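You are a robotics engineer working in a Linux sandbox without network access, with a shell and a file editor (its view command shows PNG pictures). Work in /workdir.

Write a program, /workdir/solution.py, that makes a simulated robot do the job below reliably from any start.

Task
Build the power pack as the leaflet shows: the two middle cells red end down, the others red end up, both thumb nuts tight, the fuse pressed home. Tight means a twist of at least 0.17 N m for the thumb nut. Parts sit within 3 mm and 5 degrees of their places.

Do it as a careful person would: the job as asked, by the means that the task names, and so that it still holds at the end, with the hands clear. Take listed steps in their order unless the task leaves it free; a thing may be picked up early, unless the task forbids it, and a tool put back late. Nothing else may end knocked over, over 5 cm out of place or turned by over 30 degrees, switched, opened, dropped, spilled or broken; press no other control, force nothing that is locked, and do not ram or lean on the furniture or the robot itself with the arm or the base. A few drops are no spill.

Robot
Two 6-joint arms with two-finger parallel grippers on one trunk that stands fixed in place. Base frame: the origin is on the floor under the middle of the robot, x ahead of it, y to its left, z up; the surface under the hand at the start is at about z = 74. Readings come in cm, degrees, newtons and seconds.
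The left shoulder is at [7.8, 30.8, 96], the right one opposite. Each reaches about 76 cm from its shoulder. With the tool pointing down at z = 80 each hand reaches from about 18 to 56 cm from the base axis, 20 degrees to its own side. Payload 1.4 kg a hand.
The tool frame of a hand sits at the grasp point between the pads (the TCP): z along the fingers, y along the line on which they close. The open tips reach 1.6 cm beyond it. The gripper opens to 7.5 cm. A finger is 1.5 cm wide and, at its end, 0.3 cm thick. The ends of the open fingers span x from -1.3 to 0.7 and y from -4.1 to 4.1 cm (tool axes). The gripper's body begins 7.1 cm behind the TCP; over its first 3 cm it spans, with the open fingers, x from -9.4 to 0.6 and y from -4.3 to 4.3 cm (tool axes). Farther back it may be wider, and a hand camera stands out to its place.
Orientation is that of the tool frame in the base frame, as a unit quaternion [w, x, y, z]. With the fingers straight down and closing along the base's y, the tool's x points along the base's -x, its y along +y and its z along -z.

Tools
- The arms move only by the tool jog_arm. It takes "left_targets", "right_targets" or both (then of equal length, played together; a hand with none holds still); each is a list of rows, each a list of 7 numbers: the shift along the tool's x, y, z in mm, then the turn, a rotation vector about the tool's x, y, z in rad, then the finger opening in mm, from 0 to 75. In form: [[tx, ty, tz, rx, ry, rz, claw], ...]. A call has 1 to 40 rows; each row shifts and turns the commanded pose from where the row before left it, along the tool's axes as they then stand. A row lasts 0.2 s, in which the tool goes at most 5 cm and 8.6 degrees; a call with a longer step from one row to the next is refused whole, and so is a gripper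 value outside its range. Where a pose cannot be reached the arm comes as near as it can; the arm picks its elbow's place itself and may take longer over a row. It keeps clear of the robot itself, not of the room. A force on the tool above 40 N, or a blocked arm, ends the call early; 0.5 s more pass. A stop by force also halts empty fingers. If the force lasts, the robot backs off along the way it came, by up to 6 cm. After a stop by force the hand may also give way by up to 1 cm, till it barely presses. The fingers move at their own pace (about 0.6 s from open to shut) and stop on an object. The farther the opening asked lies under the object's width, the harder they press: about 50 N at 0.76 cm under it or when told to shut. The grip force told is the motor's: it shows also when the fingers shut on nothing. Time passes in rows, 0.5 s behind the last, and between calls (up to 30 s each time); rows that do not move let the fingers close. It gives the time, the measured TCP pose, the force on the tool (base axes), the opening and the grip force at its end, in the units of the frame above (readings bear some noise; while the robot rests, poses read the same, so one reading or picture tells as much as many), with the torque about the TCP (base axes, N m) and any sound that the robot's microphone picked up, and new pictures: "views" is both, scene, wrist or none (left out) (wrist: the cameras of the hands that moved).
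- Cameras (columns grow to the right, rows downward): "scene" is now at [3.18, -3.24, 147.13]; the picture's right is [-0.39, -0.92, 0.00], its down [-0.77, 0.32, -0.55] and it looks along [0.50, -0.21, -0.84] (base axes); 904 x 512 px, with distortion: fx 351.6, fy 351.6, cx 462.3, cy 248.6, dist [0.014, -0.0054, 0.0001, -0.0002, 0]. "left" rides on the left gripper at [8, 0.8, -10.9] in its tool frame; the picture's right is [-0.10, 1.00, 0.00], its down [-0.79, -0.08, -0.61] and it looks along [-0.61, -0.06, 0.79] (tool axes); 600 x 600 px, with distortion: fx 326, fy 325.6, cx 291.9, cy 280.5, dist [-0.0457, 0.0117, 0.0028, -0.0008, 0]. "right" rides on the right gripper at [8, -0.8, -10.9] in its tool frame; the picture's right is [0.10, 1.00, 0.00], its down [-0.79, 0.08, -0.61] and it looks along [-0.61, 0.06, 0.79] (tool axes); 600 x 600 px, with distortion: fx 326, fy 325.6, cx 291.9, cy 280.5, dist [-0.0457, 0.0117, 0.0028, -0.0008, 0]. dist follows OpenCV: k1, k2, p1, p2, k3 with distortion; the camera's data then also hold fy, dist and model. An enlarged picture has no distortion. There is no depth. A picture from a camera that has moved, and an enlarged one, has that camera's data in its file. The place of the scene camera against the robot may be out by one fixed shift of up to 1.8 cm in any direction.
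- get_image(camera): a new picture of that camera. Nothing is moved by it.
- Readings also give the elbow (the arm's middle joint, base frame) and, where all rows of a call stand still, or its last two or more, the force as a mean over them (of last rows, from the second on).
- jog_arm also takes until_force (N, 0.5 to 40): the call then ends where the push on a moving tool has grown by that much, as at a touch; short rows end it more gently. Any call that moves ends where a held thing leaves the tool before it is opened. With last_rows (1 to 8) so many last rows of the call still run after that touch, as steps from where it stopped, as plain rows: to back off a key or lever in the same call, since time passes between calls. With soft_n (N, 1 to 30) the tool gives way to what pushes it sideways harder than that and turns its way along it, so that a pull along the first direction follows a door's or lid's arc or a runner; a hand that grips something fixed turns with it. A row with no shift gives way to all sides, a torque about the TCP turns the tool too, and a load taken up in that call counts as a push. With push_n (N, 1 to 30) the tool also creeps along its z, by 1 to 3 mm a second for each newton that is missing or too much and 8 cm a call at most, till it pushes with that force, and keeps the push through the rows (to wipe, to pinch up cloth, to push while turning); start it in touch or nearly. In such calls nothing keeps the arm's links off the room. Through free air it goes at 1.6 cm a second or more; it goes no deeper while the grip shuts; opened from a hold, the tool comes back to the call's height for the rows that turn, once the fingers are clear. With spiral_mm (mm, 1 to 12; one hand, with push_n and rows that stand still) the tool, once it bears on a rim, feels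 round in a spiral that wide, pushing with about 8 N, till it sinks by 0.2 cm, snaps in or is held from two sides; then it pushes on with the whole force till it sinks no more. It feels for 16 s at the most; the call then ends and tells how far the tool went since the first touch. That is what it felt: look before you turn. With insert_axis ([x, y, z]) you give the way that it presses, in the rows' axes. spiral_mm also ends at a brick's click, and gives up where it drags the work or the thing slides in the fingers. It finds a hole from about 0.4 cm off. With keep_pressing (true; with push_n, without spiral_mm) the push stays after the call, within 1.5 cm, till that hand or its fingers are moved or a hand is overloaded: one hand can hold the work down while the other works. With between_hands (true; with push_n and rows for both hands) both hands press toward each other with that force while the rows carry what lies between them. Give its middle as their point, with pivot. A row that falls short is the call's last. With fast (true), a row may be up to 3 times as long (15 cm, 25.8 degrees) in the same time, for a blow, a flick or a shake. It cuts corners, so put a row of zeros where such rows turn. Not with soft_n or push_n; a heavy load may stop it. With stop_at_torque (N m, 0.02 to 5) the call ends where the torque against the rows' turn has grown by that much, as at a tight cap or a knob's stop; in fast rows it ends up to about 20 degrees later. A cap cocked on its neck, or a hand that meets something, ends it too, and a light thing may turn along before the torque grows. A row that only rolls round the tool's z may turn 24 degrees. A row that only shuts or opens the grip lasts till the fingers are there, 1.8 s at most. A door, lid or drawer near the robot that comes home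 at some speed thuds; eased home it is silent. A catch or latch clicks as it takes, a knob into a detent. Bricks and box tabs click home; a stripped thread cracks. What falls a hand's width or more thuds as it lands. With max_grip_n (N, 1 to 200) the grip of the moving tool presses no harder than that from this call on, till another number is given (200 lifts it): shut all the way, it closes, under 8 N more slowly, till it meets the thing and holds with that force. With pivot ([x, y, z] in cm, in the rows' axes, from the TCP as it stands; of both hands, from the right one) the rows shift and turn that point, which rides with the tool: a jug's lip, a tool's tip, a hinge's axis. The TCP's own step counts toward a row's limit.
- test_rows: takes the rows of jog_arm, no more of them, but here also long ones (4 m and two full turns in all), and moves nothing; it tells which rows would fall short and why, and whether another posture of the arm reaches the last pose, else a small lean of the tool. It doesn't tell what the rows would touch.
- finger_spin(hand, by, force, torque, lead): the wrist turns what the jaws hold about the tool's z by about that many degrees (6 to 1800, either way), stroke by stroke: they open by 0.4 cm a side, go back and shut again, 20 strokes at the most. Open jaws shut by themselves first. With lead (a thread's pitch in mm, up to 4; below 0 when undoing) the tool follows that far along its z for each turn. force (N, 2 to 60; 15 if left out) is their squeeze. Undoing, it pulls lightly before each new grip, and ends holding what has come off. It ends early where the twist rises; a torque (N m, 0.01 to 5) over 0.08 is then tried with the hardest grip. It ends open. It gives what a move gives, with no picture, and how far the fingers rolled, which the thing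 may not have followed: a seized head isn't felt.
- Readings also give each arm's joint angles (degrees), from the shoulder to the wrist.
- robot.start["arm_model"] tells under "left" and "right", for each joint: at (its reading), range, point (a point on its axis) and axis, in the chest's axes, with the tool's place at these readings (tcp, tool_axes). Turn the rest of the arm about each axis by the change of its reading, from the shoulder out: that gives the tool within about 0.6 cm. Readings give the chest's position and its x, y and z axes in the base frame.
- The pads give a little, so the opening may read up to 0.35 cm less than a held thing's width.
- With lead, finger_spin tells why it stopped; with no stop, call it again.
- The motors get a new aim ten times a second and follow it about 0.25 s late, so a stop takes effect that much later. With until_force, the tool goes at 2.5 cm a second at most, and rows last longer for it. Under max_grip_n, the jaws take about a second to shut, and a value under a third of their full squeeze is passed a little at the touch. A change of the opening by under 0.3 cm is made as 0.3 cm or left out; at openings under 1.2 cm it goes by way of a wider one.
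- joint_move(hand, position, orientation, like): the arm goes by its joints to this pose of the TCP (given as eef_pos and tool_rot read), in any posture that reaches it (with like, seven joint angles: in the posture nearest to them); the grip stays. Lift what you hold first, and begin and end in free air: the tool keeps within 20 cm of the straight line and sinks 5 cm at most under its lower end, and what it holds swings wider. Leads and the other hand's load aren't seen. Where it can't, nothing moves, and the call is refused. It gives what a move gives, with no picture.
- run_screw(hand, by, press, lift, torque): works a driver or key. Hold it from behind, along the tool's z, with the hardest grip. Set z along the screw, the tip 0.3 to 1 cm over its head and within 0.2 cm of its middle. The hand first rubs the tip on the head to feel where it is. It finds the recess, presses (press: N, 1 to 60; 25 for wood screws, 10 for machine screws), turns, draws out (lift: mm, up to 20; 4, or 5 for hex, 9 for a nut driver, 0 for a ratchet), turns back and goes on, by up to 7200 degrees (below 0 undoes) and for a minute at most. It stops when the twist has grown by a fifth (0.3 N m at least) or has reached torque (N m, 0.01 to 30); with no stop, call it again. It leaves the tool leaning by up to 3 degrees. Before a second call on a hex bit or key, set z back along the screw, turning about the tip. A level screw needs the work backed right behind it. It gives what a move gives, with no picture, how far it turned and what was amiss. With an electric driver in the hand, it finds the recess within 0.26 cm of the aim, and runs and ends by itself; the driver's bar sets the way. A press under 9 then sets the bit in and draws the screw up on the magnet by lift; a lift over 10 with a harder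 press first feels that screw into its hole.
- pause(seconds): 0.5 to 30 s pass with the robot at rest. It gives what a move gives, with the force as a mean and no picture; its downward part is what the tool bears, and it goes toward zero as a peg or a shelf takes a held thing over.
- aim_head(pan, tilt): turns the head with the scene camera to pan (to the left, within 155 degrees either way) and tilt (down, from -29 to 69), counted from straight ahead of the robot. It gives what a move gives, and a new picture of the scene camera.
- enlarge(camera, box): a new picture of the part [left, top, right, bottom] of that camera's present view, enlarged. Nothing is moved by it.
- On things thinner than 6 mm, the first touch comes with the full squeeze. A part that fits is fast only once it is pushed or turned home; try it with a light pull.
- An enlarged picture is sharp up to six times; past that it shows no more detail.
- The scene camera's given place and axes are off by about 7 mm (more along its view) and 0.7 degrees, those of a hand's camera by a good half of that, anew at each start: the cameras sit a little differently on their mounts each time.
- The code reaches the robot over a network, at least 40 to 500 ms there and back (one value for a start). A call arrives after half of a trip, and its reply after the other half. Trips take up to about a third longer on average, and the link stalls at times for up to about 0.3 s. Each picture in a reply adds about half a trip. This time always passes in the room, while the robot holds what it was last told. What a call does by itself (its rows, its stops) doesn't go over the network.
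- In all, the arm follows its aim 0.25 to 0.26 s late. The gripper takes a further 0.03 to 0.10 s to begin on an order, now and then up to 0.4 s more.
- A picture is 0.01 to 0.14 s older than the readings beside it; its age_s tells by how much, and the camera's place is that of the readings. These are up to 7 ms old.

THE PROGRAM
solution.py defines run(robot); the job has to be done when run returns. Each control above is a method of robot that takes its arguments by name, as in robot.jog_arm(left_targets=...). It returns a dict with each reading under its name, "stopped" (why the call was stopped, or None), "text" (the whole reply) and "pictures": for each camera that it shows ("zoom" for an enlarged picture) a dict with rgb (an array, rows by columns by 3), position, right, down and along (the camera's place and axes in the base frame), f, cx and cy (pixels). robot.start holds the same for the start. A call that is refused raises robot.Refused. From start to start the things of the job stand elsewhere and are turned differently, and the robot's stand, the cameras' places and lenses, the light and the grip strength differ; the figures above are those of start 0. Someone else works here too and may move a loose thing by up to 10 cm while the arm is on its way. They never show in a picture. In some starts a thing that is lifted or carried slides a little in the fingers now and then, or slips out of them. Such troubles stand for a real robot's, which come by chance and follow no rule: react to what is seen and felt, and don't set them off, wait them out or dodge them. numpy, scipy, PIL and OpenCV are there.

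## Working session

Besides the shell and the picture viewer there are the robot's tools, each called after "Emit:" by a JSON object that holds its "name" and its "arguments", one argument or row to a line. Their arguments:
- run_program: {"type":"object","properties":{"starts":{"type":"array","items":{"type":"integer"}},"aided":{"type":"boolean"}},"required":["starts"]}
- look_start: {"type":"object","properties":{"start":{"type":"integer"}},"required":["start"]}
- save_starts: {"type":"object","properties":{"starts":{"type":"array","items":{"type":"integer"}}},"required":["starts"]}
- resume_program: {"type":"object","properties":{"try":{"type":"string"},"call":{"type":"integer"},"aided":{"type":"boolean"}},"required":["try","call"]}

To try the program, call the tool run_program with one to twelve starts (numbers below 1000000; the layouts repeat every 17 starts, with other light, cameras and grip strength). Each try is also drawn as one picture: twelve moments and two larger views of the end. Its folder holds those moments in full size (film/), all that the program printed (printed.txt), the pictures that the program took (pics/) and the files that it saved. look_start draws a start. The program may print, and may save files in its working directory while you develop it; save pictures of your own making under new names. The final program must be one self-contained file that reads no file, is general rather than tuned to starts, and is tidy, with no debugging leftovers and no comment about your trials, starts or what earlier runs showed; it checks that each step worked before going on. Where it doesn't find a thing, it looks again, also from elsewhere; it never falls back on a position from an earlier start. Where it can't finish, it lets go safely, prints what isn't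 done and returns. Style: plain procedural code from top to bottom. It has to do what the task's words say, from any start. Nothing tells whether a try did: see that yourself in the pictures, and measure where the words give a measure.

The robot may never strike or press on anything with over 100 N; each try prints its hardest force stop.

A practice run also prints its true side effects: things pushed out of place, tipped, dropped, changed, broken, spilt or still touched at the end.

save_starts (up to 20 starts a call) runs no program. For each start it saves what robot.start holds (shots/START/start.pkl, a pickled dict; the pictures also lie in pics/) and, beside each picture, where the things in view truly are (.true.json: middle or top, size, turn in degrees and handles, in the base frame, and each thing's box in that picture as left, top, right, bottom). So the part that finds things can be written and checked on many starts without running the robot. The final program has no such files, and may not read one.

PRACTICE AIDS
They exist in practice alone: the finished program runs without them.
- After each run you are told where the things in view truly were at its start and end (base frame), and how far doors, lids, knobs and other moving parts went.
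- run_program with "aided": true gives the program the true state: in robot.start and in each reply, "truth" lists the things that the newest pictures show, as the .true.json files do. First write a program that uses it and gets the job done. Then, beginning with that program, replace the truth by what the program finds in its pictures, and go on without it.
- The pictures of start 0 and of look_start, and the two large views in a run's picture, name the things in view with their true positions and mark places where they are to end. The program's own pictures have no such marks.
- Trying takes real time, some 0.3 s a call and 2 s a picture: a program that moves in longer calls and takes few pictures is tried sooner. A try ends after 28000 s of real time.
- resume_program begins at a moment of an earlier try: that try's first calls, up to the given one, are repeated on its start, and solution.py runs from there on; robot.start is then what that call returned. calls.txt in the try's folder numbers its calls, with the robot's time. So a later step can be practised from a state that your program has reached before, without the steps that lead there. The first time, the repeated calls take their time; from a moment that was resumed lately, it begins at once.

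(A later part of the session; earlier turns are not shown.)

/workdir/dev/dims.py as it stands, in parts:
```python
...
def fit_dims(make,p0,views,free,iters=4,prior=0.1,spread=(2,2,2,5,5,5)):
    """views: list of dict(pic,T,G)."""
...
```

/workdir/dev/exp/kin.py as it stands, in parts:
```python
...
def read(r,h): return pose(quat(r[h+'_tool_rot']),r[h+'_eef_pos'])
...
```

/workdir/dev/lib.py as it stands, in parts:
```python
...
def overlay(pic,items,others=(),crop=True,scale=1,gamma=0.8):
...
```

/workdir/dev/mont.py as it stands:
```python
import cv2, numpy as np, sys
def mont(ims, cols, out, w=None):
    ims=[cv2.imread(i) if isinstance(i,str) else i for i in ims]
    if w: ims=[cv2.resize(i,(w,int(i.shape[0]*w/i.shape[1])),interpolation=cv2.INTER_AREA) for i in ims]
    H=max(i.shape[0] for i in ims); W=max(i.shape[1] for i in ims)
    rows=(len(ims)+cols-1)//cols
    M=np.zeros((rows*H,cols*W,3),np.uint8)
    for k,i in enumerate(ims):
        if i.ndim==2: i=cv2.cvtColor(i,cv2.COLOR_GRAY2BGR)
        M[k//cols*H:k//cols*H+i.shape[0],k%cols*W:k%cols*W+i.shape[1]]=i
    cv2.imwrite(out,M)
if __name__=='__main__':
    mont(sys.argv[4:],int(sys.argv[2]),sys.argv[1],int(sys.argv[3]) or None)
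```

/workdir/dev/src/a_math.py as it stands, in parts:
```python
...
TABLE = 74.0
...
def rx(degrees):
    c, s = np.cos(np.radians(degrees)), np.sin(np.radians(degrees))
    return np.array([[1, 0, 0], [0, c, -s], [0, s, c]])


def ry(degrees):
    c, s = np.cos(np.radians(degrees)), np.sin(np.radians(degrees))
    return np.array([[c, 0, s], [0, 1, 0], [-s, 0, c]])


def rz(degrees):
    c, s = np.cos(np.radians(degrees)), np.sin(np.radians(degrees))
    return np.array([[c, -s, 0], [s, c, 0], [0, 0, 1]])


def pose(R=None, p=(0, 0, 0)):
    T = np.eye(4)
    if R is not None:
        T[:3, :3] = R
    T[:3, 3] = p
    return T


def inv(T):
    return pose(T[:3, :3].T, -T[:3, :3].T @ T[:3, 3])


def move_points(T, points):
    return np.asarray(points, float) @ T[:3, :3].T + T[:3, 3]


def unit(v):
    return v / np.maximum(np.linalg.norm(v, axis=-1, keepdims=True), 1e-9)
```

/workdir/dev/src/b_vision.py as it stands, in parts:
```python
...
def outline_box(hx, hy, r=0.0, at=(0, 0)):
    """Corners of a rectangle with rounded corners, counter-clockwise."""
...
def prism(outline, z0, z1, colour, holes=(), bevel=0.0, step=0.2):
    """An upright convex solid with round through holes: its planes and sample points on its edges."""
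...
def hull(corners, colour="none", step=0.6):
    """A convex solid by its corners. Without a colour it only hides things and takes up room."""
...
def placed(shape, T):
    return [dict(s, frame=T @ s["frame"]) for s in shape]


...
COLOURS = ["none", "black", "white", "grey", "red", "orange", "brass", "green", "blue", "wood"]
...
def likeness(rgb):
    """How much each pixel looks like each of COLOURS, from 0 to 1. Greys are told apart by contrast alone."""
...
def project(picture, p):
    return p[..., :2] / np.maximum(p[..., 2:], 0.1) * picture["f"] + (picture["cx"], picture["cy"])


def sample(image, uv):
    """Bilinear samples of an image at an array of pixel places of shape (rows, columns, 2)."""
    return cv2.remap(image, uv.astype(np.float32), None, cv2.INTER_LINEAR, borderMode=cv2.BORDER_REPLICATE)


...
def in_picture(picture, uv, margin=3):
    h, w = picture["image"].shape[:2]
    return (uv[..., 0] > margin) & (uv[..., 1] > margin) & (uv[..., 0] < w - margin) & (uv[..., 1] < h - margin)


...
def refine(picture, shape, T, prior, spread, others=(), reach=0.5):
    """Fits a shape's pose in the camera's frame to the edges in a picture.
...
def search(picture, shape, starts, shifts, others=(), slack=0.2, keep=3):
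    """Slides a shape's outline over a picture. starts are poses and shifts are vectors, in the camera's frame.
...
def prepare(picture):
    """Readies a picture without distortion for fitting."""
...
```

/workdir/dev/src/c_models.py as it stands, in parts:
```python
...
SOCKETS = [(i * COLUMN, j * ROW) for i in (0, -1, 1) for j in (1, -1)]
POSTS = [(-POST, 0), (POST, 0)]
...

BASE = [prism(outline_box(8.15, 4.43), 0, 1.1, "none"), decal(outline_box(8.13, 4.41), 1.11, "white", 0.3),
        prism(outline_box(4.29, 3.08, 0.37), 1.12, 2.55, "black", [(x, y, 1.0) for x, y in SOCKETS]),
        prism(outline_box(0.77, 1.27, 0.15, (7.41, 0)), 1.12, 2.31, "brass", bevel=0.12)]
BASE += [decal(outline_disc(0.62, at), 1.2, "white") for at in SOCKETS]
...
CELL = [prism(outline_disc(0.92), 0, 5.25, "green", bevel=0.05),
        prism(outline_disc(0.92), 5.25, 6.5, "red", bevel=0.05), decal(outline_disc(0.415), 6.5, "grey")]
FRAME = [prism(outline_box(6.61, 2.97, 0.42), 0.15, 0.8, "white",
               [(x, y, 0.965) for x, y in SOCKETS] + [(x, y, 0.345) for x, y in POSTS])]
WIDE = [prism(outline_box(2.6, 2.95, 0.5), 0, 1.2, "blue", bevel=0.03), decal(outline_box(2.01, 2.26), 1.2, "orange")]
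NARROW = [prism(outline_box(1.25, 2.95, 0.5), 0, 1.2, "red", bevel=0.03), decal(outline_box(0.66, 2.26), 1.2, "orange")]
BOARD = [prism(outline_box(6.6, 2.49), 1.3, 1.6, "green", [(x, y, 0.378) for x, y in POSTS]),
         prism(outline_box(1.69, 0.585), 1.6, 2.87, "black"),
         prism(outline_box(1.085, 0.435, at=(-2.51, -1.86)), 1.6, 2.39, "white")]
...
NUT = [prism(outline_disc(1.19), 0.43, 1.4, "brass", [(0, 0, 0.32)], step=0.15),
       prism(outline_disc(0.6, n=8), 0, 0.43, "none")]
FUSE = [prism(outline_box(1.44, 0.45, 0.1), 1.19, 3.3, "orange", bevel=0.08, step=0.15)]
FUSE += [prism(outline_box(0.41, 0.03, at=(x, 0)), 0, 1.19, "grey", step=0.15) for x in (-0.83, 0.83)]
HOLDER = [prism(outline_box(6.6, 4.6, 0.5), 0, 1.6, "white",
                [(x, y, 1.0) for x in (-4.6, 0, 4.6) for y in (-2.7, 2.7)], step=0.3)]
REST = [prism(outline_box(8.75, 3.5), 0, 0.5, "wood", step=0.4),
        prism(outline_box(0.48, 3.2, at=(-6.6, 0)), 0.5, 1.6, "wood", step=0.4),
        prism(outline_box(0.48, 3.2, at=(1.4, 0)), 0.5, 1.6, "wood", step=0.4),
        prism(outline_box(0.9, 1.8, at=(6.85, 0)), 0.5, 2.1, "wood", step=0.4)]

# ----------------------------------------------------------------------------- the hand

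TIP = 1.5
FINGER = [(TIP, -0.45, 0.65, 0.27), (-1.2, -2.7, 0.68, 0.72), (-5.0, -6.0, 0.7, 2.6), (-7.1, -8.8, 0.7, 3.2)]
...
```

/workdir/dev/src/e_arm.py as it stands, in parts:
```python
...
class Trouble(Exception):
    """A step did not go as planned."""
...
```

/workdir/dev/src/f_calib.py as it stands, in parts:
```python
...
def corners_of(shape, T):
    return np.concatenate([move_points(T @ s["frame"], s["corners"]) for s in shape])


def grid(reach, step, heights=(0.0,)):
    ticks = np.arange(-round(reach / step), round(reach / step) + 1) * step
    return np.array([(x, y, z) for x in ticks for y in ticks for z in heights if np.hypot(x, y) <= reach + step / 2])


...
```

View /workdir/dev/a.png

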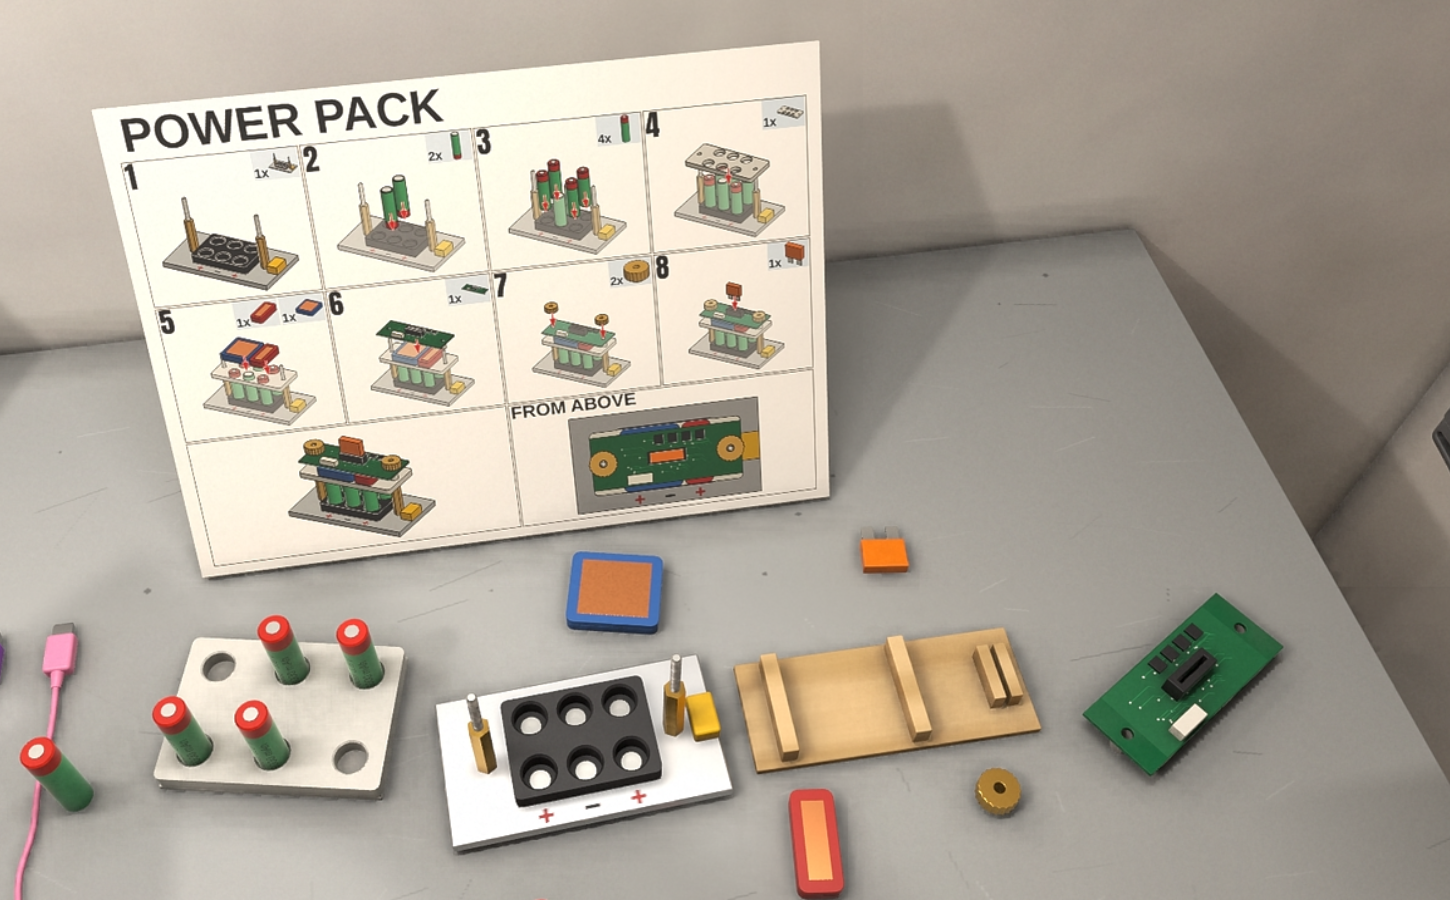

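```bash
cd /workdir/dev; cat > an15.py <<'E'
from dims import *
D=pickle.load(open('an14.pkl','rb'))
p,th=D[-1]; F=p['frame']
ray=lambda u,v:F[:3,:3]@[(u+150-p['cx'])/p['f'],(v-p['cy'])/p['f'],1]
on=lambda u,v,z:F[:3,3]+ray(u,v)*(z-F[2,3])/ray(u,v)[2]
print(on(203,577,74),on(829,497,74))
for z in(96,98,100,102): a,b=on(92,108,z),on(819,41,z); print(z,a,b,np.linalg.norm(a-b))
print('table corner',on(1137,228,74),on(1310,535,74))
def holder(p): return [prism(outline_box(p['x'],p['y'],p['c']),0,p['h'],'white',[(i*p['hx'],j*p['hy'],p['r']) for i in(-1,0,1) for j in(-1,1)],step=.3)]
def rest(p): return [prism(outline_box(p['x'],p['y']),0,p['h'],'wood',step=.4)]
import io,contextlib
for name,mk,p0,free in(('cell holder',holder,dict(x=6.6,y=4.6,c=.5,h=1.6,hx=4.6,hy=2.7,r=1.),'x y c h hx hy r'),('board rest',rest,dict(x=8.75,y=3.5,h=.5),'x y h')):
  X=[]
  for p,th in D:
    view=inv(p['frame'])
    G=[s for t in th if t['name']=='cell' for s in placed(CELL,view@pose(p=(*t['centre'][:2],t['foot_top_z'][0])))]
    for t in th:
      if t['name']==name:
        T=view@pose(rz(t['yaw']),(*t['centre'][:2],74)); X.append(dict(pic=p,T=T,G=G,spread=(1,1,.05,.3,.3,3))); print(t)
  if X: fit_dims(mk,p0,X,free.split(),iters=3,prior=.2)
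p,th=D[-1]
for uv,z in(((769,655),1.6),((789,752),1.6),((895,636),1.6),((922,732),1.6),((976,647),2.1),((1008,643),2.1),((990,700),2.1),((1022,695),2.1),((734,663),.5),((1005,628),.5),((1040,727),.5),((757,768),.5)): print((on(*uv,74+z)-(37.2,-22.2,74))@rz(-90))
E
python3 an15.py
```

```text
[52.74 19.63 74.  ] [ 52.51 -22.73  74.  ]
96 [73.85 21.59 96.  ] [ 73.52 -24.71  96.  ] 46.30152797953278
98 [71.13 20.66 98.  ] [ 70.81 -23.8   98.  ] 44.46333280268483
100 [ 68.41  19.73 100.  ] [ 68.1  -22.89 100.  ] 42.62513762583688
102 [ 65.69  18.8  102.  ] [ 65.4  -21.98 102.  ] 40.78694244898893
table corner [ 74.58 -54.3   74.  ] [ 44.38 -54.09  74.  ]
[-6.53  3.31  1.6 ]
[-6.75 -3.06  1.6 ]
[1.54 3.37 1.6 ]
[ 1.34 -3.08  1.6 ]
[6.11 1.6  2.1 ]
[8.15 1.55 2.1 ]
[ 5.81 -1.94  2.1 ]
[ 7.82 -1.93  2.1 ]
[-8.6   3.66  0.5 ]
[8.96 3.37 0.5 ]
[ 8.82 -3.44  0.5 ]
[-8.64 -3.3   0.5 ]
```

```bash
cd /workdir/dev; python3 - <<'E'
s=open('src/c_models.py').read()
s=s.replace('''

# ----------------------------------------------------------------------------- the hand''','''LEAFLET = placed([prism(outline_box(15.1, 21.1, at=(15.1, 0)), -0.1, 0, "white", step=0.8)], pose(ry(-60)))
LEAFLET += [hull([(x, y, z) for x, z in ((0.4, 0), (15.5, 26), (24, 26), (24, 0)) for y in (-21, 21)], step=1.5)]


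# ----------------------------------------------------------------------------- the hand''')
open('src/c_models.py','w').write(s)
E
cat >> src/g_scene.py <<'E'


# ----------------------------------------------------------------------------- finding things
# A thing is a dict with its kind and its pose. For each kind: its shape, the turn about z after which it looks
# the same, and the ways it may lie. Each way gives a colour to look for, the place and radius of that colour on
# the part, and the part's pose on the table.

def lying(colour, mark, radius, R=None, height=0.0):
    return dict(colour=colour, mark=mark, radius=radius, pose=pose(R, (0, 0, height)))


KINDS = {
    "base": dict(shape=BASE, period=360, ways=[lying("black", (0, 0, 2.5), 3.5)]),
    "leaflet": dict(shape=LEAFLET, period=360, ways=[]),
    "rest": dict(shape=REST, period=360, ways=[lying("wood", (0, 0, 0.5), 5)]),
    "holder": dict(shape=HOLDER, period=180, ways=[lying("white", (0, 0, 1.6), 5)]),
    "frame": dict(shape=FRAME, period=180, ways=[lying("white", (0, 0, 0.8), 4.5)]),
    "board": dict(shape=BOARD, period=360, ways=[lying("green", (0, 0, 1.6), 4.5, rx(roll), 0.5) for roll in (0, -30, 30)]),
    "wide cap": dict(shape=WIDE, period=180, ways=[lying("blue", (0, 0, 1.2), 3.2)]),
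    "narrow cap": dict(shape=NARROW, period=180, ways=[lying("red", (0, 0, 1.2), 2.8)]),
    "fuse": dict(shape=FUSE, period=180, ways=[lying("orange", (0, 0.45, 2.2), 1.2, rx(90), 0.45)]),
    "cell": dict(shape=CELL, period=0, ways=[lying("red", (0, 0, 6.3), 1.0, height=0.2)]),
    "nut": dict(shape=NUT, period=0, ways=[lying("brass", (0, 0, 1.3), 1.1)]),
}
SUPPORT = {"cell": "holder", "board": "rest", "rest": "board"}
MAP_CORNER, MAP_SIZE, MAP_SCALE = np.array([14.0, -64.0]), (272, 432), 4


def shape_of(thing):
    return KINDS[thing["kind"]]["shape"]


def middle_of(thing):
    corners = corners_of(shape_of(thing), thing["pose"])
    return (corners.min(0) + corners.max(0)) / 2


def plan_view(picture, height):
    """The picture as a map of the level plane at this height over the table."""
    x, y = np.meshgrid(*(np.arange(n) / MAP_SCALE + c for n, c in zip(MAP_SIZE, MAP_CORNER)))
    uv = project(picture, move_points(inv(picture["frame"]), np.dstack([x, y, np.full(x.shape, TABLE + height)])))
    return sample(picture["image"], uv) * in_picture(picture, uv)[..., None]


def footprint(corners, mask=None):
    """Marks on a map the ground below these corners."""
    mask = np.zeros(MAP_SIZE[::-1], np.uint8) if mask is None else mask
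    outline = cv2.convexHull(((corners[:, :2] - MAP_CORNER) * MAP_SCALE).round().astype(np.int32))
    return cv2.fillConvexPoly(mask, outline, 1)


def colour_peaks(picture, way, taken, count):
    """The places outside the taken ground where most of a colour is seen."""
    height = move_points(way["pose"], way["mark"])[2]
    view = plan_view(picture, height)
    amount = likeness(view)[..., COLOURS.index(way["colour"])]
    light = view.mean(2)
    light /= np.median(light[light > 0]) if light.any() else 1
    if way["colour"] == "white":
        around = cv2.medianBlur((light * 80).clip(0, 255).astype(np.uint8), 101) / 80
        amount *= np.clip((light / np.maximum(around, 0.5) - 1.08) / 0.1, 0, 1)
    if way["colour"] == "black":
        amount *= (light > 0) * np.clip((0.6 - light) / 0.15, 0, 1)
    dense = cv2.GaussianBlur(amount * (1 - taken), (0, 0), 0.7 * way["radius"] * MAP_SCALE)
    rows, columns = np.nonzero((dense == cv2.dilate(dense, np.ones((7, 7)))) & (dense > 0.06) & (taken == 0))
    order = np.argsort(-dense[rows, columns])[:count]
    return [np.r_[MAP_CORNER + np.array([columns[k], rows[k]]) / MAP_SCALE, TABLE + height] for k in order]


def in_sight(picture, T, radius, things):
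    """The solids, in the camera's frame, that are seen in about the same direction as a ball at T."""
    view = inv(picture["frame"])
    centre = (view @ T)[:3, 3]
    solids = []
    for s in [s for thing in things for s in placed(shape_of(thing), view @ thing["pose"])]:
        middle = move_points(s["frame"], s["middle"])
        apart = np.linalg.norm(unit(middle) - unit(centre))
        if apart < s["radius"] / np.linalg.norm(middle) + radius / np.linalg.norm(centre):
            solids.append(s)
    return solids + picture.get("own", [])


def fit(picture, shape, T, about, spread, others, reaches=(0.6, 0.25)):
    """Refines a pose in the robot's frame, which may be off by spread along and about the axes of the frame about."""
    local, expected = inv(about) @ T, inv(picture["frame"]) @ about
    A = expected
    for reach in reaches:
        A, score, count = refine(picture, placed(shape, local), A, expected, spread, others, reach)
    return picture["frame"] @ A @ local, score * min(1.0, count / 25)


def track(picture, kind, starts, reach, things, spread, shape=None, slack=0.25, keep=2):
    """Finds a part within reach of one of these poses. Gives its pose and its score."""
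    shape, view = shape or KINDS[kind]["shape"], inv(picture["frame"])
    corners = corners_of(shape, np.eye(4))
    middle = (corners.min(0) + corners.max(0)) / 2
    others = in_sight(picture, starts[0] @ pose(p=middle), np.linalg.norm(corners - middle, axis=1).max() + reach, things)
    shifts = grid(reach, slack) @ view[:3, :3].T
    fits = [(starts[0], 0.0)]
    for _, T in search(picture, shape, [view @ T for T in starts], shifts, others, slack, keep):
        T = picture["frame"] @ T
        fits.append(fit(picture, shape, T, pose(p=move_points(T, middle)), spread, others, (2.5 * slack, 0.25)))
    return max(fits, key=lambda f: f[1])


def leeway(kind):
    """How far the height and tilt of a part on the table may differ from what is expected."""
    return {"board": (1, 1, 0.6, 8, 8, 8), "cell": (1, 1, 0.2, 0.7, 0.7, 1)}.get(kind, (1, 1, 0.1, 0.7, 0.7, 8))


def spot(picture, kind, things, count=1, spread=None, least=0.5):
    """Looks for up to count more things of a kind, apart from those known. Gives their poses, the best first."""
    taken = np.zeros(MAP_SIZE[::-1], np.uint8)
    for thing in things:
        if thing["kind"] != SUPPORT.get(kind) and thing["pose"][2, 3] < TABLE + 4:
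            footprint(corners_of(shape_of(thing), thing["pose"]), taken)
    found = []
    for way in KINDS[kind]["ways"]:
        upright = way["pose"][2, 2] ** 2 > 0.99
        yaws = np.arange(0, KINDS[kind]["period"] + 1 if upright else 360, 8 if way["radius"] > 4 else 12)
        for place in colour_peaks(picture, way, taken, count + 2):
            starts = [pose(rz(yaw), place) @ pose(p=-move_points(way["pose"], way["mark"])) @ way["pose"] for yaw in yaws]
            reach, slack = (0.8 * way["radius"], 0.4) if way["radius"] > 3.4 else (1.2, 0.25)
            found.append(track(picture, kind, starts, reach, things, spread or leeway(kind), slack=slack))
    best = []
    for T, score in sorted(found, key=lambda f: -f[1]):
        places = [middle_of(dict(kind=kind, pose=A)) for A in [T] + best]
        if score > least and len(best) < count and all(np.linalg.norm(places[0] - p) > 1.6 for p in places[1:]):
            best.append(T)
            SCORES.append((kind, round(score, 2)))
        else: SCORES.append(("-", round(score, 2)))
    return best
SCORES = []


def level(T):
    """A pose that stands flat on the table below T."""
    return pose(rz(np.degrees(np.arctan2(T[1, 0], T[0, 0]))), (T[0, 3], T[1, 3], TABLE))


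def first_survey(picture):
    """Finds the base, sets the camera's pose right by it, and then finds all other things."""
    seen = spot(picture, "base", [], count=3, spread=(2, 2, 2, 0.7, 0.7, 8))
    if not seen:
        return []
    things = [dict(kind="base", pose=level(seen[0]))]
    picture["frame"] = things[0]["pose"] @ inv(seen[0]) @ picture["frame"]
    starts = [pose(rz(yaw), (60, -5, TABLE)) for yaw in range(-12, 13, 4)]
    T, score = track(picture, "leaflet", starts, 24, things, (2, 2, 0.1, 0.5, 0.5, 4), slack=0.7)
    SCORES.append(("leaflet", round(score, 2)))
    if score > 0.3:
        things.append(dict(kind="leaflet", pose=T))
    for kind in ("board", "rest", "wide cap", "narrow cap", "holder", "frame", "cell", "fuse", "nut"):
        things += [dict(kind=kind, pose=T) for T in spot(picture, kind, things, {"cell": 6, "nut": 2}.get(kind, 1))]
    return things
E
cat > an16.py <<'E'
from lib import *
NAME={'base':'pack base','cell':'cell','frame':'spacer frame','wide cap':'wide contact cap','narrow cap':'narrow contact cap','board':'protection board','nut':'thumb nut','fuse':'fuse'}
fs=sorted(glob.glob(sys.argv[1])); ims=[]
for f in fs:
    d=pickle.load(open(f,'rb')); p=prepare(d['pic']); SCORES.clear(); t0=time.time()
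    th=first_survey(p); print(f,'%.1fs'%(time.time()-t0),' '.join('%s %.2f'%(k[:4],s) if k!='-' else '(%.2f)'%s for k,s in SCORES if s>.3))
    if not th: continue
    B=[t for t in d['truth'] if t['name']=='pack base'][0]; X=pose(rz(B['yaw']),(*B['centre'][:2],74))@inv(th[0]['pose'])
    out=[]
    for t in d['truth']:
        c=[np.linalg.norm(move_points(X,middle_of(x))-t['centre']) for x in th if NAME.get(x['kind'])==t['name']]
        if t['name'] in NAME.values() and min(c+[9])>.5: out.append((t['name'],round(min(c+[9]),1)))
    print('   ',len(th),out)
    view=inv(p['frame']); ims.append(overlay(p,[(shape_of(t),view@t['pose']) for t in th],crop=False)[300:1150,:1500])
mont(ims[:int(sys.argv[2])],2,'a.png',1000)
E
python3 an16.py '../runs/01[12]_*/ov.pkl' 4
```

```text
../runs/011_start0/ov.pkl 3.0s 
../runs/011_start1/ov.pkl 3.0s 
../runs/012_start19/ov.pkl 20.9s base 0.89 leaf 1.00 boar 0.94 (0.94) (0.70) rest 0.89 (0.36) wide 0.96 narr 0.93 cell 0.91 cell 0.77 cell 0.74 cell 0.73 cell 0.72 cell 0.70 fuse 0.85 nut 0.81 nut 0.64
    15 [('spacer frame', 9)]
../runs/012_start20/ov.pkl 21.5s base 0.89 leaf 1.00 boar 0.95 (0.94) (0.94) rest 0.93 (0.42) (0.37) wide 0.96 (0.32) narr 0.94 (0.40) cell 0.88 cell 0.87 cell 0.75 cell 0.73 cell 0.73 cell 0.70 fuse 0.96 nut 0.75 nut 0.72
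    15 [('spacer frame', 9)]
../runs/012_start21/ov.pkl 20.8s base 0.90 leaf 1.00 boar 0.91 (0.91) (0.90) (0.42) (0.36) (0.36) wide 0.98 (0.44) narr 0.99 (0.33) cell 0.95 cell 0.78 cell 0.76 cell 0.76 cell 0.75 cell 0.75 fuse 0.87
    12 [('spacer frame', 9), ('thumb nut', 9), ('thumb nut', 9)]
../runs/012_start23/ov.pkl 20.4s base 0.85 leaf 1.00 boar 0.93 (0.93) (0.93) (0.36) (0.35) (0.35) wide 0.98 narr 0.93 cell 0.93 cell 0.92 cell 0.92 cell 0.80 cell 0.75 cell 0.75 fuse 0.82
    12 [('spacer frame', 9), ('thumb nut', 9), ('thumb nut', 9)]
../runs/012_start24/ov.pkl 3.0s 
../runs/012_start26/ov.pkl 16.5s base 0.82 leaf 1.00 boar 0.93 (0.93) (0.93) rest 0.93 wide 0.98 narr 0.92 cell 0.86 cell 0.76 cell 0.75 cell 0.70 cell 0.70 cell 0.70 fuse 0.80
    13 [('cell', np.float64(0.5)), ('cell', np.float64(0.6)), ('spacer frame', 9), ('thumb nut', 9), ('thumb nut', 9)]
```

```bash
cd /workdir/dev; cat > an17.py <<'E'
from lib import *
ims=[]
for f in ('../runs/011_start0/ov.pkl','../runs/012_start21/ov.pkl','../runs/012_start26/ov.pkl'):
    d=pickle.load(open(f,'rb')); p=prepare(d['pic']); v=plan_view(p,1); L=likeness(v)
    ims.append(v[...,::-1].clip(0,255).astype(np.uint8))
    for c in ('black','white','brass','wood','orange'): ims.append((L[...,COLOURS.index(c)]*255).astype(np.uint8))
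mont(ims,6,'a.png')
E
python3 an17.py
```

```text
(no output)
```

View /workdir/dev/a.png

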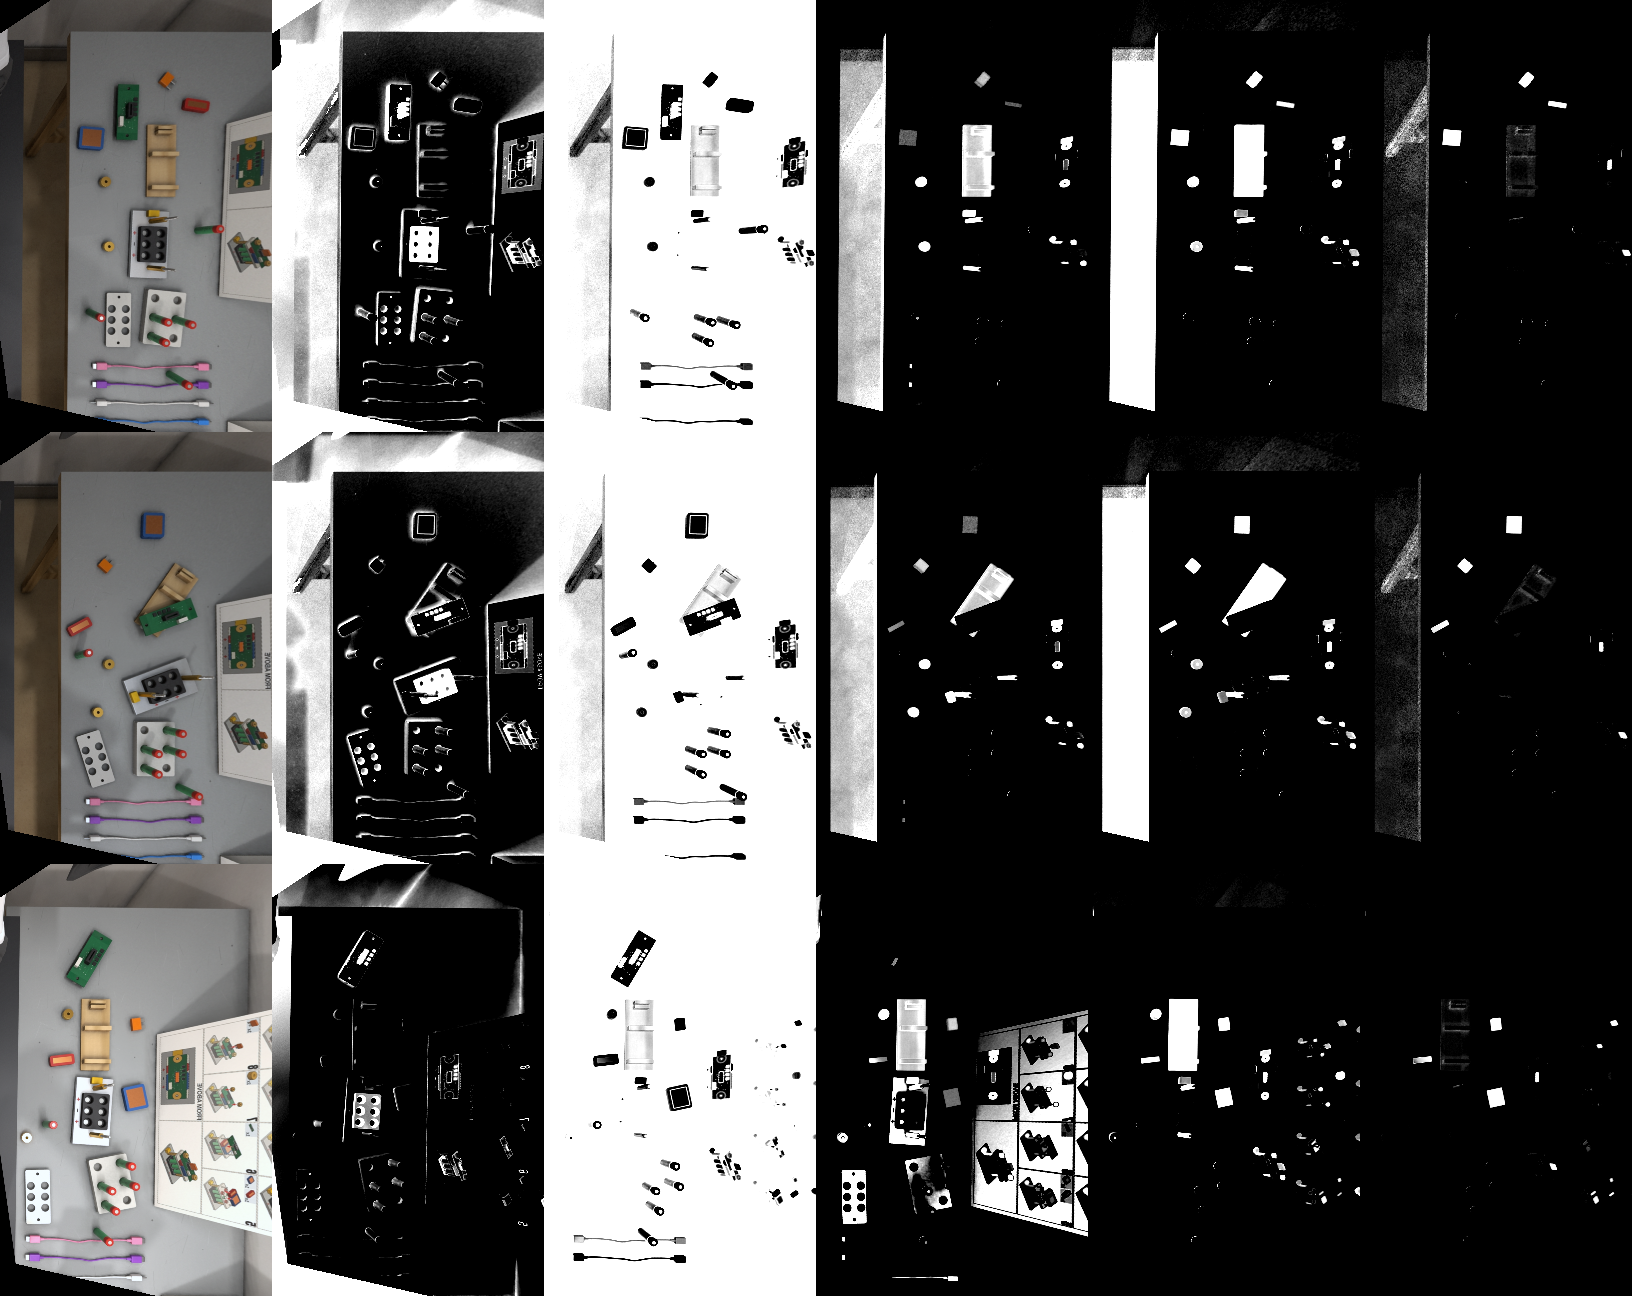

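```bash
cd /workdir/dev; python3 - <<'E'
s=open('src/g_scene.py').read()
a=s.index('def colour_peaks'); b=s.index('def in_sight')
s=s[:a]+'''def lightness(view):
    """A map's brightness against that of the table around each place."""
    light = view.mean(2)
    usual = np.median(light[light > 0]) if light.any() else 1.0
    steps = np.where(light > 0, light * 80 / usual, 80).clip(0, 255).astype(np.uint8)
    return light / usual, steps / np.maximum(cv2.medianBlur(steps, 101), 60)


def table_top(picture):
    """Maps of the table top's extent, and of where it is bare."""
    view = plan_view(picture, 0)
    light, relative = lightness(view)
    bare = ((likeness(view)[..., COLOURS.index("grey")] > 0.9) & (light > 0.62) & (relative < 1.15)).astype(np.uint8)
    _, labels, stats, _ = cv2.connectedComponentsWithStats(cv2.erode(bare, np.ones((5, 5))))
    rows, columns = np.nonzero(labels == 1 + stats[1:, cv2.CC_STAT_AREA].argmax())
    return footprint(MAP_CORNER + np.c_[columns, rows] / MAP_SCALE), bare


def image_on_table(picture, thing):
    """The places on the table that lie behind a thing's corners, as the camera sees them."""
    eye = picture["frame"][:3, 3]
    rays = corners_of([s for s in shape_of(thing) if s["colour"] != "none"], thing["pose"]) - eye
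    return eye + rays * (TABLE - eye[2]) / rays[:, 2:]


def colour_peaks(picture, way, ground, count):
    """The places on this ground where a colour stands out most."""
    height = move_points(way["pose"], way["mark"])[2]
    view = plan_view(picture, height)
    amount = likeness(view)[..., COLOURS.index(way["colour"])] * ground
    if way["colour"] in ("white", "black"):
        light, relative = lightness(view)
        amount *= np.clip((relative - 1.08 if way["colour"] == "white" else 0.6 - light) / 0.1, 0, 1) * (light > 0)
    near, far = (cv2.GaussianBlur(amount, (0, 0), k * way["radius"] * MAP_SCALE) for k in (0.7, 1.8))
    dense = near - 0.7 * far
    rows, columns = np.nonzero((dense == cv2.dilate(dense, np.ones((7, 7)))) & (dense > 0.04) & (ground > 0))
    order = np.argsort(-dense[rows, columns])[:count]
    return [np.r_[MAP_CORNER + np.array([columns[k], rows[k]]) / MAP_SCALE, TABLE + height] for k in order]


'''+s[b:]
a=s.index('def spot'); b=s.index('SCORES = []')
s=s[:a]+'''def spot(picture, kind, things, table, count=1, spread=None, least=0.5):
    """Looks on the table for up to count more things of a kind, apart from those known. Gives their poses."""
    taken = np.zeros(MAP_SIZE[::-1], np.uint8)
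    for thing in things:
        if thing["kind"] != SUPPORT.get(kind) and thing["pose"][2, 3] < TABLE + 4:
            footprint(corners_of(shape_of(thing), thing["pose"]), taken)
    found = []
    for way in KINDS[kind]["ways"]:
        upright = way["pose"][2, 2] ** 2 > 0.99
        yaws = np.arange(0, KINDS[kind]["period"] + 1 if upright else 360, 8 if way["radius"] > 4 else 12)
        for place in colour_peaks(picture, way, table * (1 - taken), count + 3):
            if sum(score > 0.8 for _, score in found) >= count:
                break
            starts = [pose(rz(yaw), place) @ pose(p=-move_points(way["pose"], way["mark"])) @ way["pose"] for yaw in yaws]
            reach, slack = (0.8 * way["radius"], 0.4) if way["radius"] > 3.4 else (1.2, 0.25)
            found.append(track(picture, kind, starts, reach, things, spread or leeway(kind), slack=slack))
            found.sort(key=lambda f: -f[1])
            places = [middle_of(dict(kind=kind, pose=T)) for T, _ in found]
            found = [f for k, f in enumerate(found) if all(np.linalg.norm(places[k] - p) > 1.6 for p in places[:k])]
    SCORES.extend((kind if k < count and f[1] > least else "-", f[1]) for k, f in enumerate(found))
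    return [T for T, score in found[:count] if score > least]
'''+s[b:]
a=s.index('def first_survey')
s=s[:a]+'''def first_survey(picture):
    """Finds the base, sets the camera's pose right by it, and then finds the table top and all other things."""
    seen = spot(picture, "base", [], table_top(picture)[0], spread=(2, 2, 2, 0.7, 0.7, 8), least=0.6)
    if not seen:
        raise Trouble("the base is not in sight")
    things = [dict(kind="base", pose=level(seen[0]))]
    picture["frame"] = things[0]["pose"] @ inv(seen[0]) @ picture["frame"]
    table, bare = table_top(picture)
    starts = [pose(rz(yaw), (60, -5, TABLE)) for yaw in range(-12, 13, 4)]
    T, score = track(picture, "leaflet", starts, 24, things, (2, 2, 0.1, 0.5, 0.5, 4), slack=0.7)
    if score > 0.5:
        things.append(dict(kind="leaflet", pose=T))
        table *= 1 - cv2.dilate(footprint(image_on_table(picture, things[-1])), np.ones((3, 3)))
    for kind in ("board", "rest", "wide cap", "narrow cap", "cell", "holder", "frame", "fuse", "nut"):
        count = {"cell": 6, "nut": 2}.get(kind, 1)
        things += [dict(kind=kind, pose=T) for T in spot(picture, kind, things, table, count)]
    for thing in things[:1] + things[2:]:
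        bare |= cv2.dilate(footprint(image_on_table(picture, thing)), np.ones((17, 17)))
    return things, table, cv2.morphologyEx(bare, cv2.MORPH_CLOSE, np.ones((2, 2))) * table
'''
s=s.replace('SUPPORT = {"cell": "holder", "board": "rest", "rest": "board"}','SUPPORT = {"cell": "holder", "holder": "cell", "board": "rest", "rest": "board"}')
open('src/g_scene.py','w').write(s)
s=open('an16.py').read()
s=s.replace("th=first_survey(p);","th,table,bare=first_survey(p);").replace("crop=False)[300:1150,:1500])","crop=False)[300:1150,:1500]); M.append((table*100+bare*100).T[::-1,::-1])").replace("ims=[]","ims=[];M=[]")+"mont(M,4,'b.png')\n"
open('an16.py','w').write(s)
E
python3 an16.py '../runs/01[12]_*/ov.pkl' 4
```

```text
../runs/011_start0/ov.pkl 11.4s base 0.83 boar 0.94 rest 0.90 (0.48) wide 0.96 narr 0.99 cell 0.93 cell 0.93 cell 0.91 cell 0.75 cell 0.75 cell 0.73 fuse 0.93 nut 0.77 nut 0.76
    15 [('spacer frame', 9)]
../runs/011_start1/ov.pkl 9.6s base 0.88 boar 0.87 rest 0.93 wide 1.00 narr 1.00 cell 0.95 cell 0.82 cell 0.76 cell 0.74 cell 0.74 cell 0.73 hold 0.71 (0.33) (0.33) fram 0.84 (0.33) fuse 0.92 nut 0.76 nut 0.73 (0.42)
    17 [('protection board', np.float64(0.7))]
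../runs/012_start19/ov.pkl 10.4s base 0.89 boar 0.94 rest 0.89 wide 0.96 narr 0.93 cell 0.91 cell 0.77 cell 0.74 cell 0.73 cell 0.72 cell 0.70 hold 0.68 fuse 0.85 nut 0.81 nut 0.64
    16 [('spacer frame', 9)]
../runs/012_start20/ov.pkl 8.0s base 0.89 boar 0.94 rest 0.93 wide 0.96 narr 0.94 cell 0.88 cell 0.87 cell 0.75 cell 0.73 cell 0.73 cell 0.70 hold 0.68 (0.40) fram 0.87 fuse 0.96 nut 0.75 nut 0.72 (0.33)
    17 []
../runs/012_start21/ov.pkl 10.7s base 0.90 boar 0.90 rest 0.94 (0.48) wide 0.98 narr 0.99 cell 0.95 cell 0.78 cell 0.76 cell 0.76 cell 0.75 cell 0.75 fram 0.89 fuse 0.87 nut 0.78 nut 0.74
    16 []
../runs/012_start23/ov.pkl 9.8s base 0.85 boar 0.93 rest 0.94 (0.48) wide 0.98 narr 0.93 cell 0.93 cell 0.92 cell 0.92 cell 0.80 cell 0.75 cell 0.75 hold 0.70 fram 0.84 fuse 0.82 nut 0.76 nut 0.64
    17 []
../runs/012_start24/ov.pkl 10.4s base 0.82 boar 0.89 rest 0.89 (0.48) wide 0.94 narr 0.89 cell 0.93 cell 0.93 cell 0.86 cell 0.76 cell 0.76 cell 0.76 hold 0.71 fram 0.83 fuse 0.89 nut 0.72 nut 0.68
    17 []
../runs/012_start26/ov.pkl 9.0s base 0.82 boar 0.93 rest 0.93 wide 0.98 narr 0.92 cell 0.86 cell 0.76 cell 0.75 cell 0.70 cell 0.70 cell 0.70 hold 0.54 fram 0.87 fuse 0.80 nut 0.83 nut 0.66
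    17 [('cell', np.float64(0.5)), ('cell', np.float64(0.6))]
```

```bash
cd /workdir/dev; python3 - <<'E'
s=open('src/c_models.py').read()
a=s.index('FRAME = '); b=s.index('WIDE = ')
s=s[:a]+'''FRAME = white_plate(outline_box(6.61, 2.97, 0.42), 0.8, [(*at, 0.965) for at in SOCKETS] + [(*at, 0.345) for at in POSTS])
'''+s[b:]
a=s.index('HOLDER = '); b=s.index('REST = ')
s=s[:a]+'''HOLDER = white_plate(outline_box(6.6, 4.6, 0.5), 1.6, [(x, y, 1.0) for x in (-4.6, 0, 4.6) for y in (-2.7, 2.7)])
'''+s[b:]
s=s.replace('''

BASE = [prism''','''

def white_plate(outline, height, holes):
    """Only the top of a white plate stands out from the table; its sides are in shade."""
    return [prism(outline, 0, height - 0.02, "none", holes), prism(outline, height - 0.02, height, "white", holes)]


BASE = [prism''')
open('src/c_models.py','w').write(s)
s=open('src/g_scene.py').read()
a=s.index('# A thing is a dict'); b=s.index('SUPPORT = ')
s=s[:a]+'''# A thing is a dict with its kind and its pose. For each kind: its shape, the turn about z after which it is the
# same again, and the ways it may lie on the table, each with the solid whose colour gives it away.

def lying(solid, R=None, height=0.0):
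    return dict(solid=solid, pose=pose(R, (0, 0, height)))


KINDS = {
    "base": dict(shape=BASE, period=360, ways=[lying(BASE[2])]),
    "leaflet": dict(shape=LEAFLET, period=360, ways=[]),
    "rest": dict(shape=REST, period=360, ways=[lying(REST[0])]),
    "holder": dict(shape=HOLDER, period=180, ways=[lying(HOLDER[1])]),
    "frame": dict(shape=FRAME, period=180, ways=[lying(FRAME[1])]),
    "board": dict(shape=BOARD, period=360, ways=[lying(BOARD[0], rx(roll), 0.5) for roll in (0, -30, 30)]),
    "wide cap": dict(shape=WIDE, period=180, ways=[lying(WIDE[0])]),
    "narrow cap": dict(shape=NARROW, period=180, ways=[lying(NARROW[0])]),
    "fuse": dict(shape=FUSE, period=180, ways=[lying(FUSE[0], rx(90), 0.45)]),
    "cell": dict(shape=CELL, period=0, ways=[lying(CELL[1], height=0.2)]),
    "nut": dict(shape=NUT, period=0, ways=[lying(NUT[0])]),
}
'''+s[b:]
a=s.index('def colour_peaks'); b=s.index('def in_sight')
s=s[:a]+'''def colour_peaks(picture, way, ground, count):
    """The poses on this ground at which a patch of colour best fills the outline of a way's solid."""
    corners, colour = move_points(way["pose"], way["solid"]["corners"]), way["solid"]["colour"]
    centre = corners.mean(0)
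    view = plan_view(picture, (centre[2] + corners[:, 2].max()) / 2)
    amount = likeness(view)[..., COLOURS.index(colour)] * ground
    if colour in ("white", "black"):
        light, relative = lightness(view)
        amount *= np.clip((relative - 1.08 if colour == "white" else 0.6 - light) / 0.1, 0, 1) * (light > 0)
    half, yaws, answers = int((way["solid"]["radius"] + 1.2) * MAP_SCALE), range(0, 180, 10), []
    for yaw in yaws:
        outline = (((corners - centre) @ rz(yaw).T)[:, :2] * MAP_SCALE + half).round().astype(np.int32)
        inside = cv2.fillConvexPoly(np.zeros((2 * half + 1,) * 2, np.float32), cv2.convexHull(outline), 1)
        around = cv2.dilate(inside, np.ones((9, 9))) - inside
        answers.append(cv2.filter2D(amount.astype(np.float32), -1, inside / inside.sum() - 0.8 * around / around.sum()))
    best, turn = np.max(answers, 0), np.argmax(answers, 0)
    rows, columns = np.nonzero((best == cv2.dilate(best, np.ones((7, 7)))) & (best > 0.12) & (ground > 0))
    return [(np.r_[MAP_CORNER + np.array([columns[k], rows[k]]) / MAP_SCALE, TABLE], yaws[turn[rows[k], columns[k]]],
             pose(p=-centre * (1, 1, 0)) @ way["pose"]) for k in np.argsort(-best[rows, columns])[:count]]


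'''+s[b:]
a=s.index('        upright = way'); b=s.index('            found.sort')
s=s[:a]+'''        turns = [turn + more for turn in (0, 90, 180, 270) for more in (-7, 0, 7)]
        if way["pose"][2, 2] ** 2 > 0.99:
            turns = [turn for turn in turns if turn < KINDS[kind]["period"] - 10] or [0]
        for place, yaw, T in colour_peaks(picture, way, table * (1 - taken), count + 3):
            if sum(score > 0.8 for _, score in found) >= count:
                break
            starts = [pose(rz(yaw + turn), place) @ T for turn in turns]
            reach, slack = (2.5, 0.35) if way["solid"]["radius"] > 5 else (1.2, 0.25)
            found.append(track(picture, kind, starts, reach, things, spread or leeway(kind), slack=slack))
'''+s[b:]
open('src/g_scene.py','w').write(s)
E
python3 an16.py '../runs/01[12]_*/ov.pkl' 4; python3 mont.py c.png 1 1500 a.png b.png
```

```text
../runs/011_start0/ov.pkl 5.3s base 0.83 boar 0.94 rest 0.90 wide 0.96 narr 0.99 cell 0.93 cell 0.93 cell 0.91 cell 0.76 cell 0.75 cell 0.73 hold 0.97 fram 1.00 fuse 0.93 nut 0.77 nut 0.74
    17 []
../runs/011_start1/ov.pkl 5.1s base 0.88 boar 0.87 rest 0.92 narr 0.99 cell 0.94 cell 0.82 cell 0.74 cell 0.74 cell 0.74 cell 0.73 hold 0.97 fram 1.00 fuse 0.92 nut 0.78 nut 0.72
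    16 [('wide contact cap', 9), ('protection board', np.float64(0.7))]
../runs/012_start19/ov.pkl 5.7s base 0.89 boar 0.94 rest 0.90 wide 0.97 narr 0.93 cell 0.91 cell 0.77 cell 0.74 cell 0.72 cell 0.71 cell 0.71 fram 1.00 fuse 0.85 nut 0.82 nut 0.64
    16 []
../runs/012_start20/ov.pkl 5.0s base 0.89 boar 0.94 rest 0.93 wide 0.96 narr 0.93 cell 0.88 cell 0.87 cell 0.75 cell 0.73 cell 0.72 cell 0.72 hold 0.96 fram 1.00 fuse 0.96 nut 0.76 nut 0.72 (0.34)
    17 []
../runs/012_start21/ov.pkl 5.6s base 0.90 boar 0.91 rest 0.95 (0.36) (0.35) wide 0.98 narr 0.99 cell 0.95 cell 0.79 cell 0.76 cell 0.76 cell 0.75 cell 0.75 hold 0.98 fram 1.00 fuse 0.87 nut 0.78 nut 0.74
    17 []
../runs/012_start23/ov.pkl 5.6s base 0.85 boar 0.93 (0.48) (0.47) (0.35) wide 0.98 narr 0.93 cell 0.93 cell 0.93 cell 0.92 cell 0.81 cell 0.75 cell 0.75 hold 0.99 fram 1.00 fuse 0.82 nut 0.76 nut 0.66 (0.47)
    16 []
../runs/012_start24/ov.pkl 5.3s base 0.82 boar 0.89 rest 0.89 wide 0.94 narr 0.89 cell 0.93 cell 0.93 cell 0.86 cell 0.77 cell 0.76 cell 0.75 hold 0.98 fram 1.00 fuse 0.89 nut 0.73 nut 0.68
    17 []
../runs/012_start26/ov.pkl 5.7s base 0.82 boar 0.93 rest 0.93 wide 0.98 narr 0.92 cell 0.86 cell 0.76 cell 0.74 cell 0.70 cell 0.70 cell 0.69 hold 0.96 (0.32) fram 1.00 fuse 0.79 nut 0.84 nut 0.66
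    17 [('cell', np.float64(0.5)), ('cell', np.float64(0.5)), ('cell', np.float64(0.6))]
```

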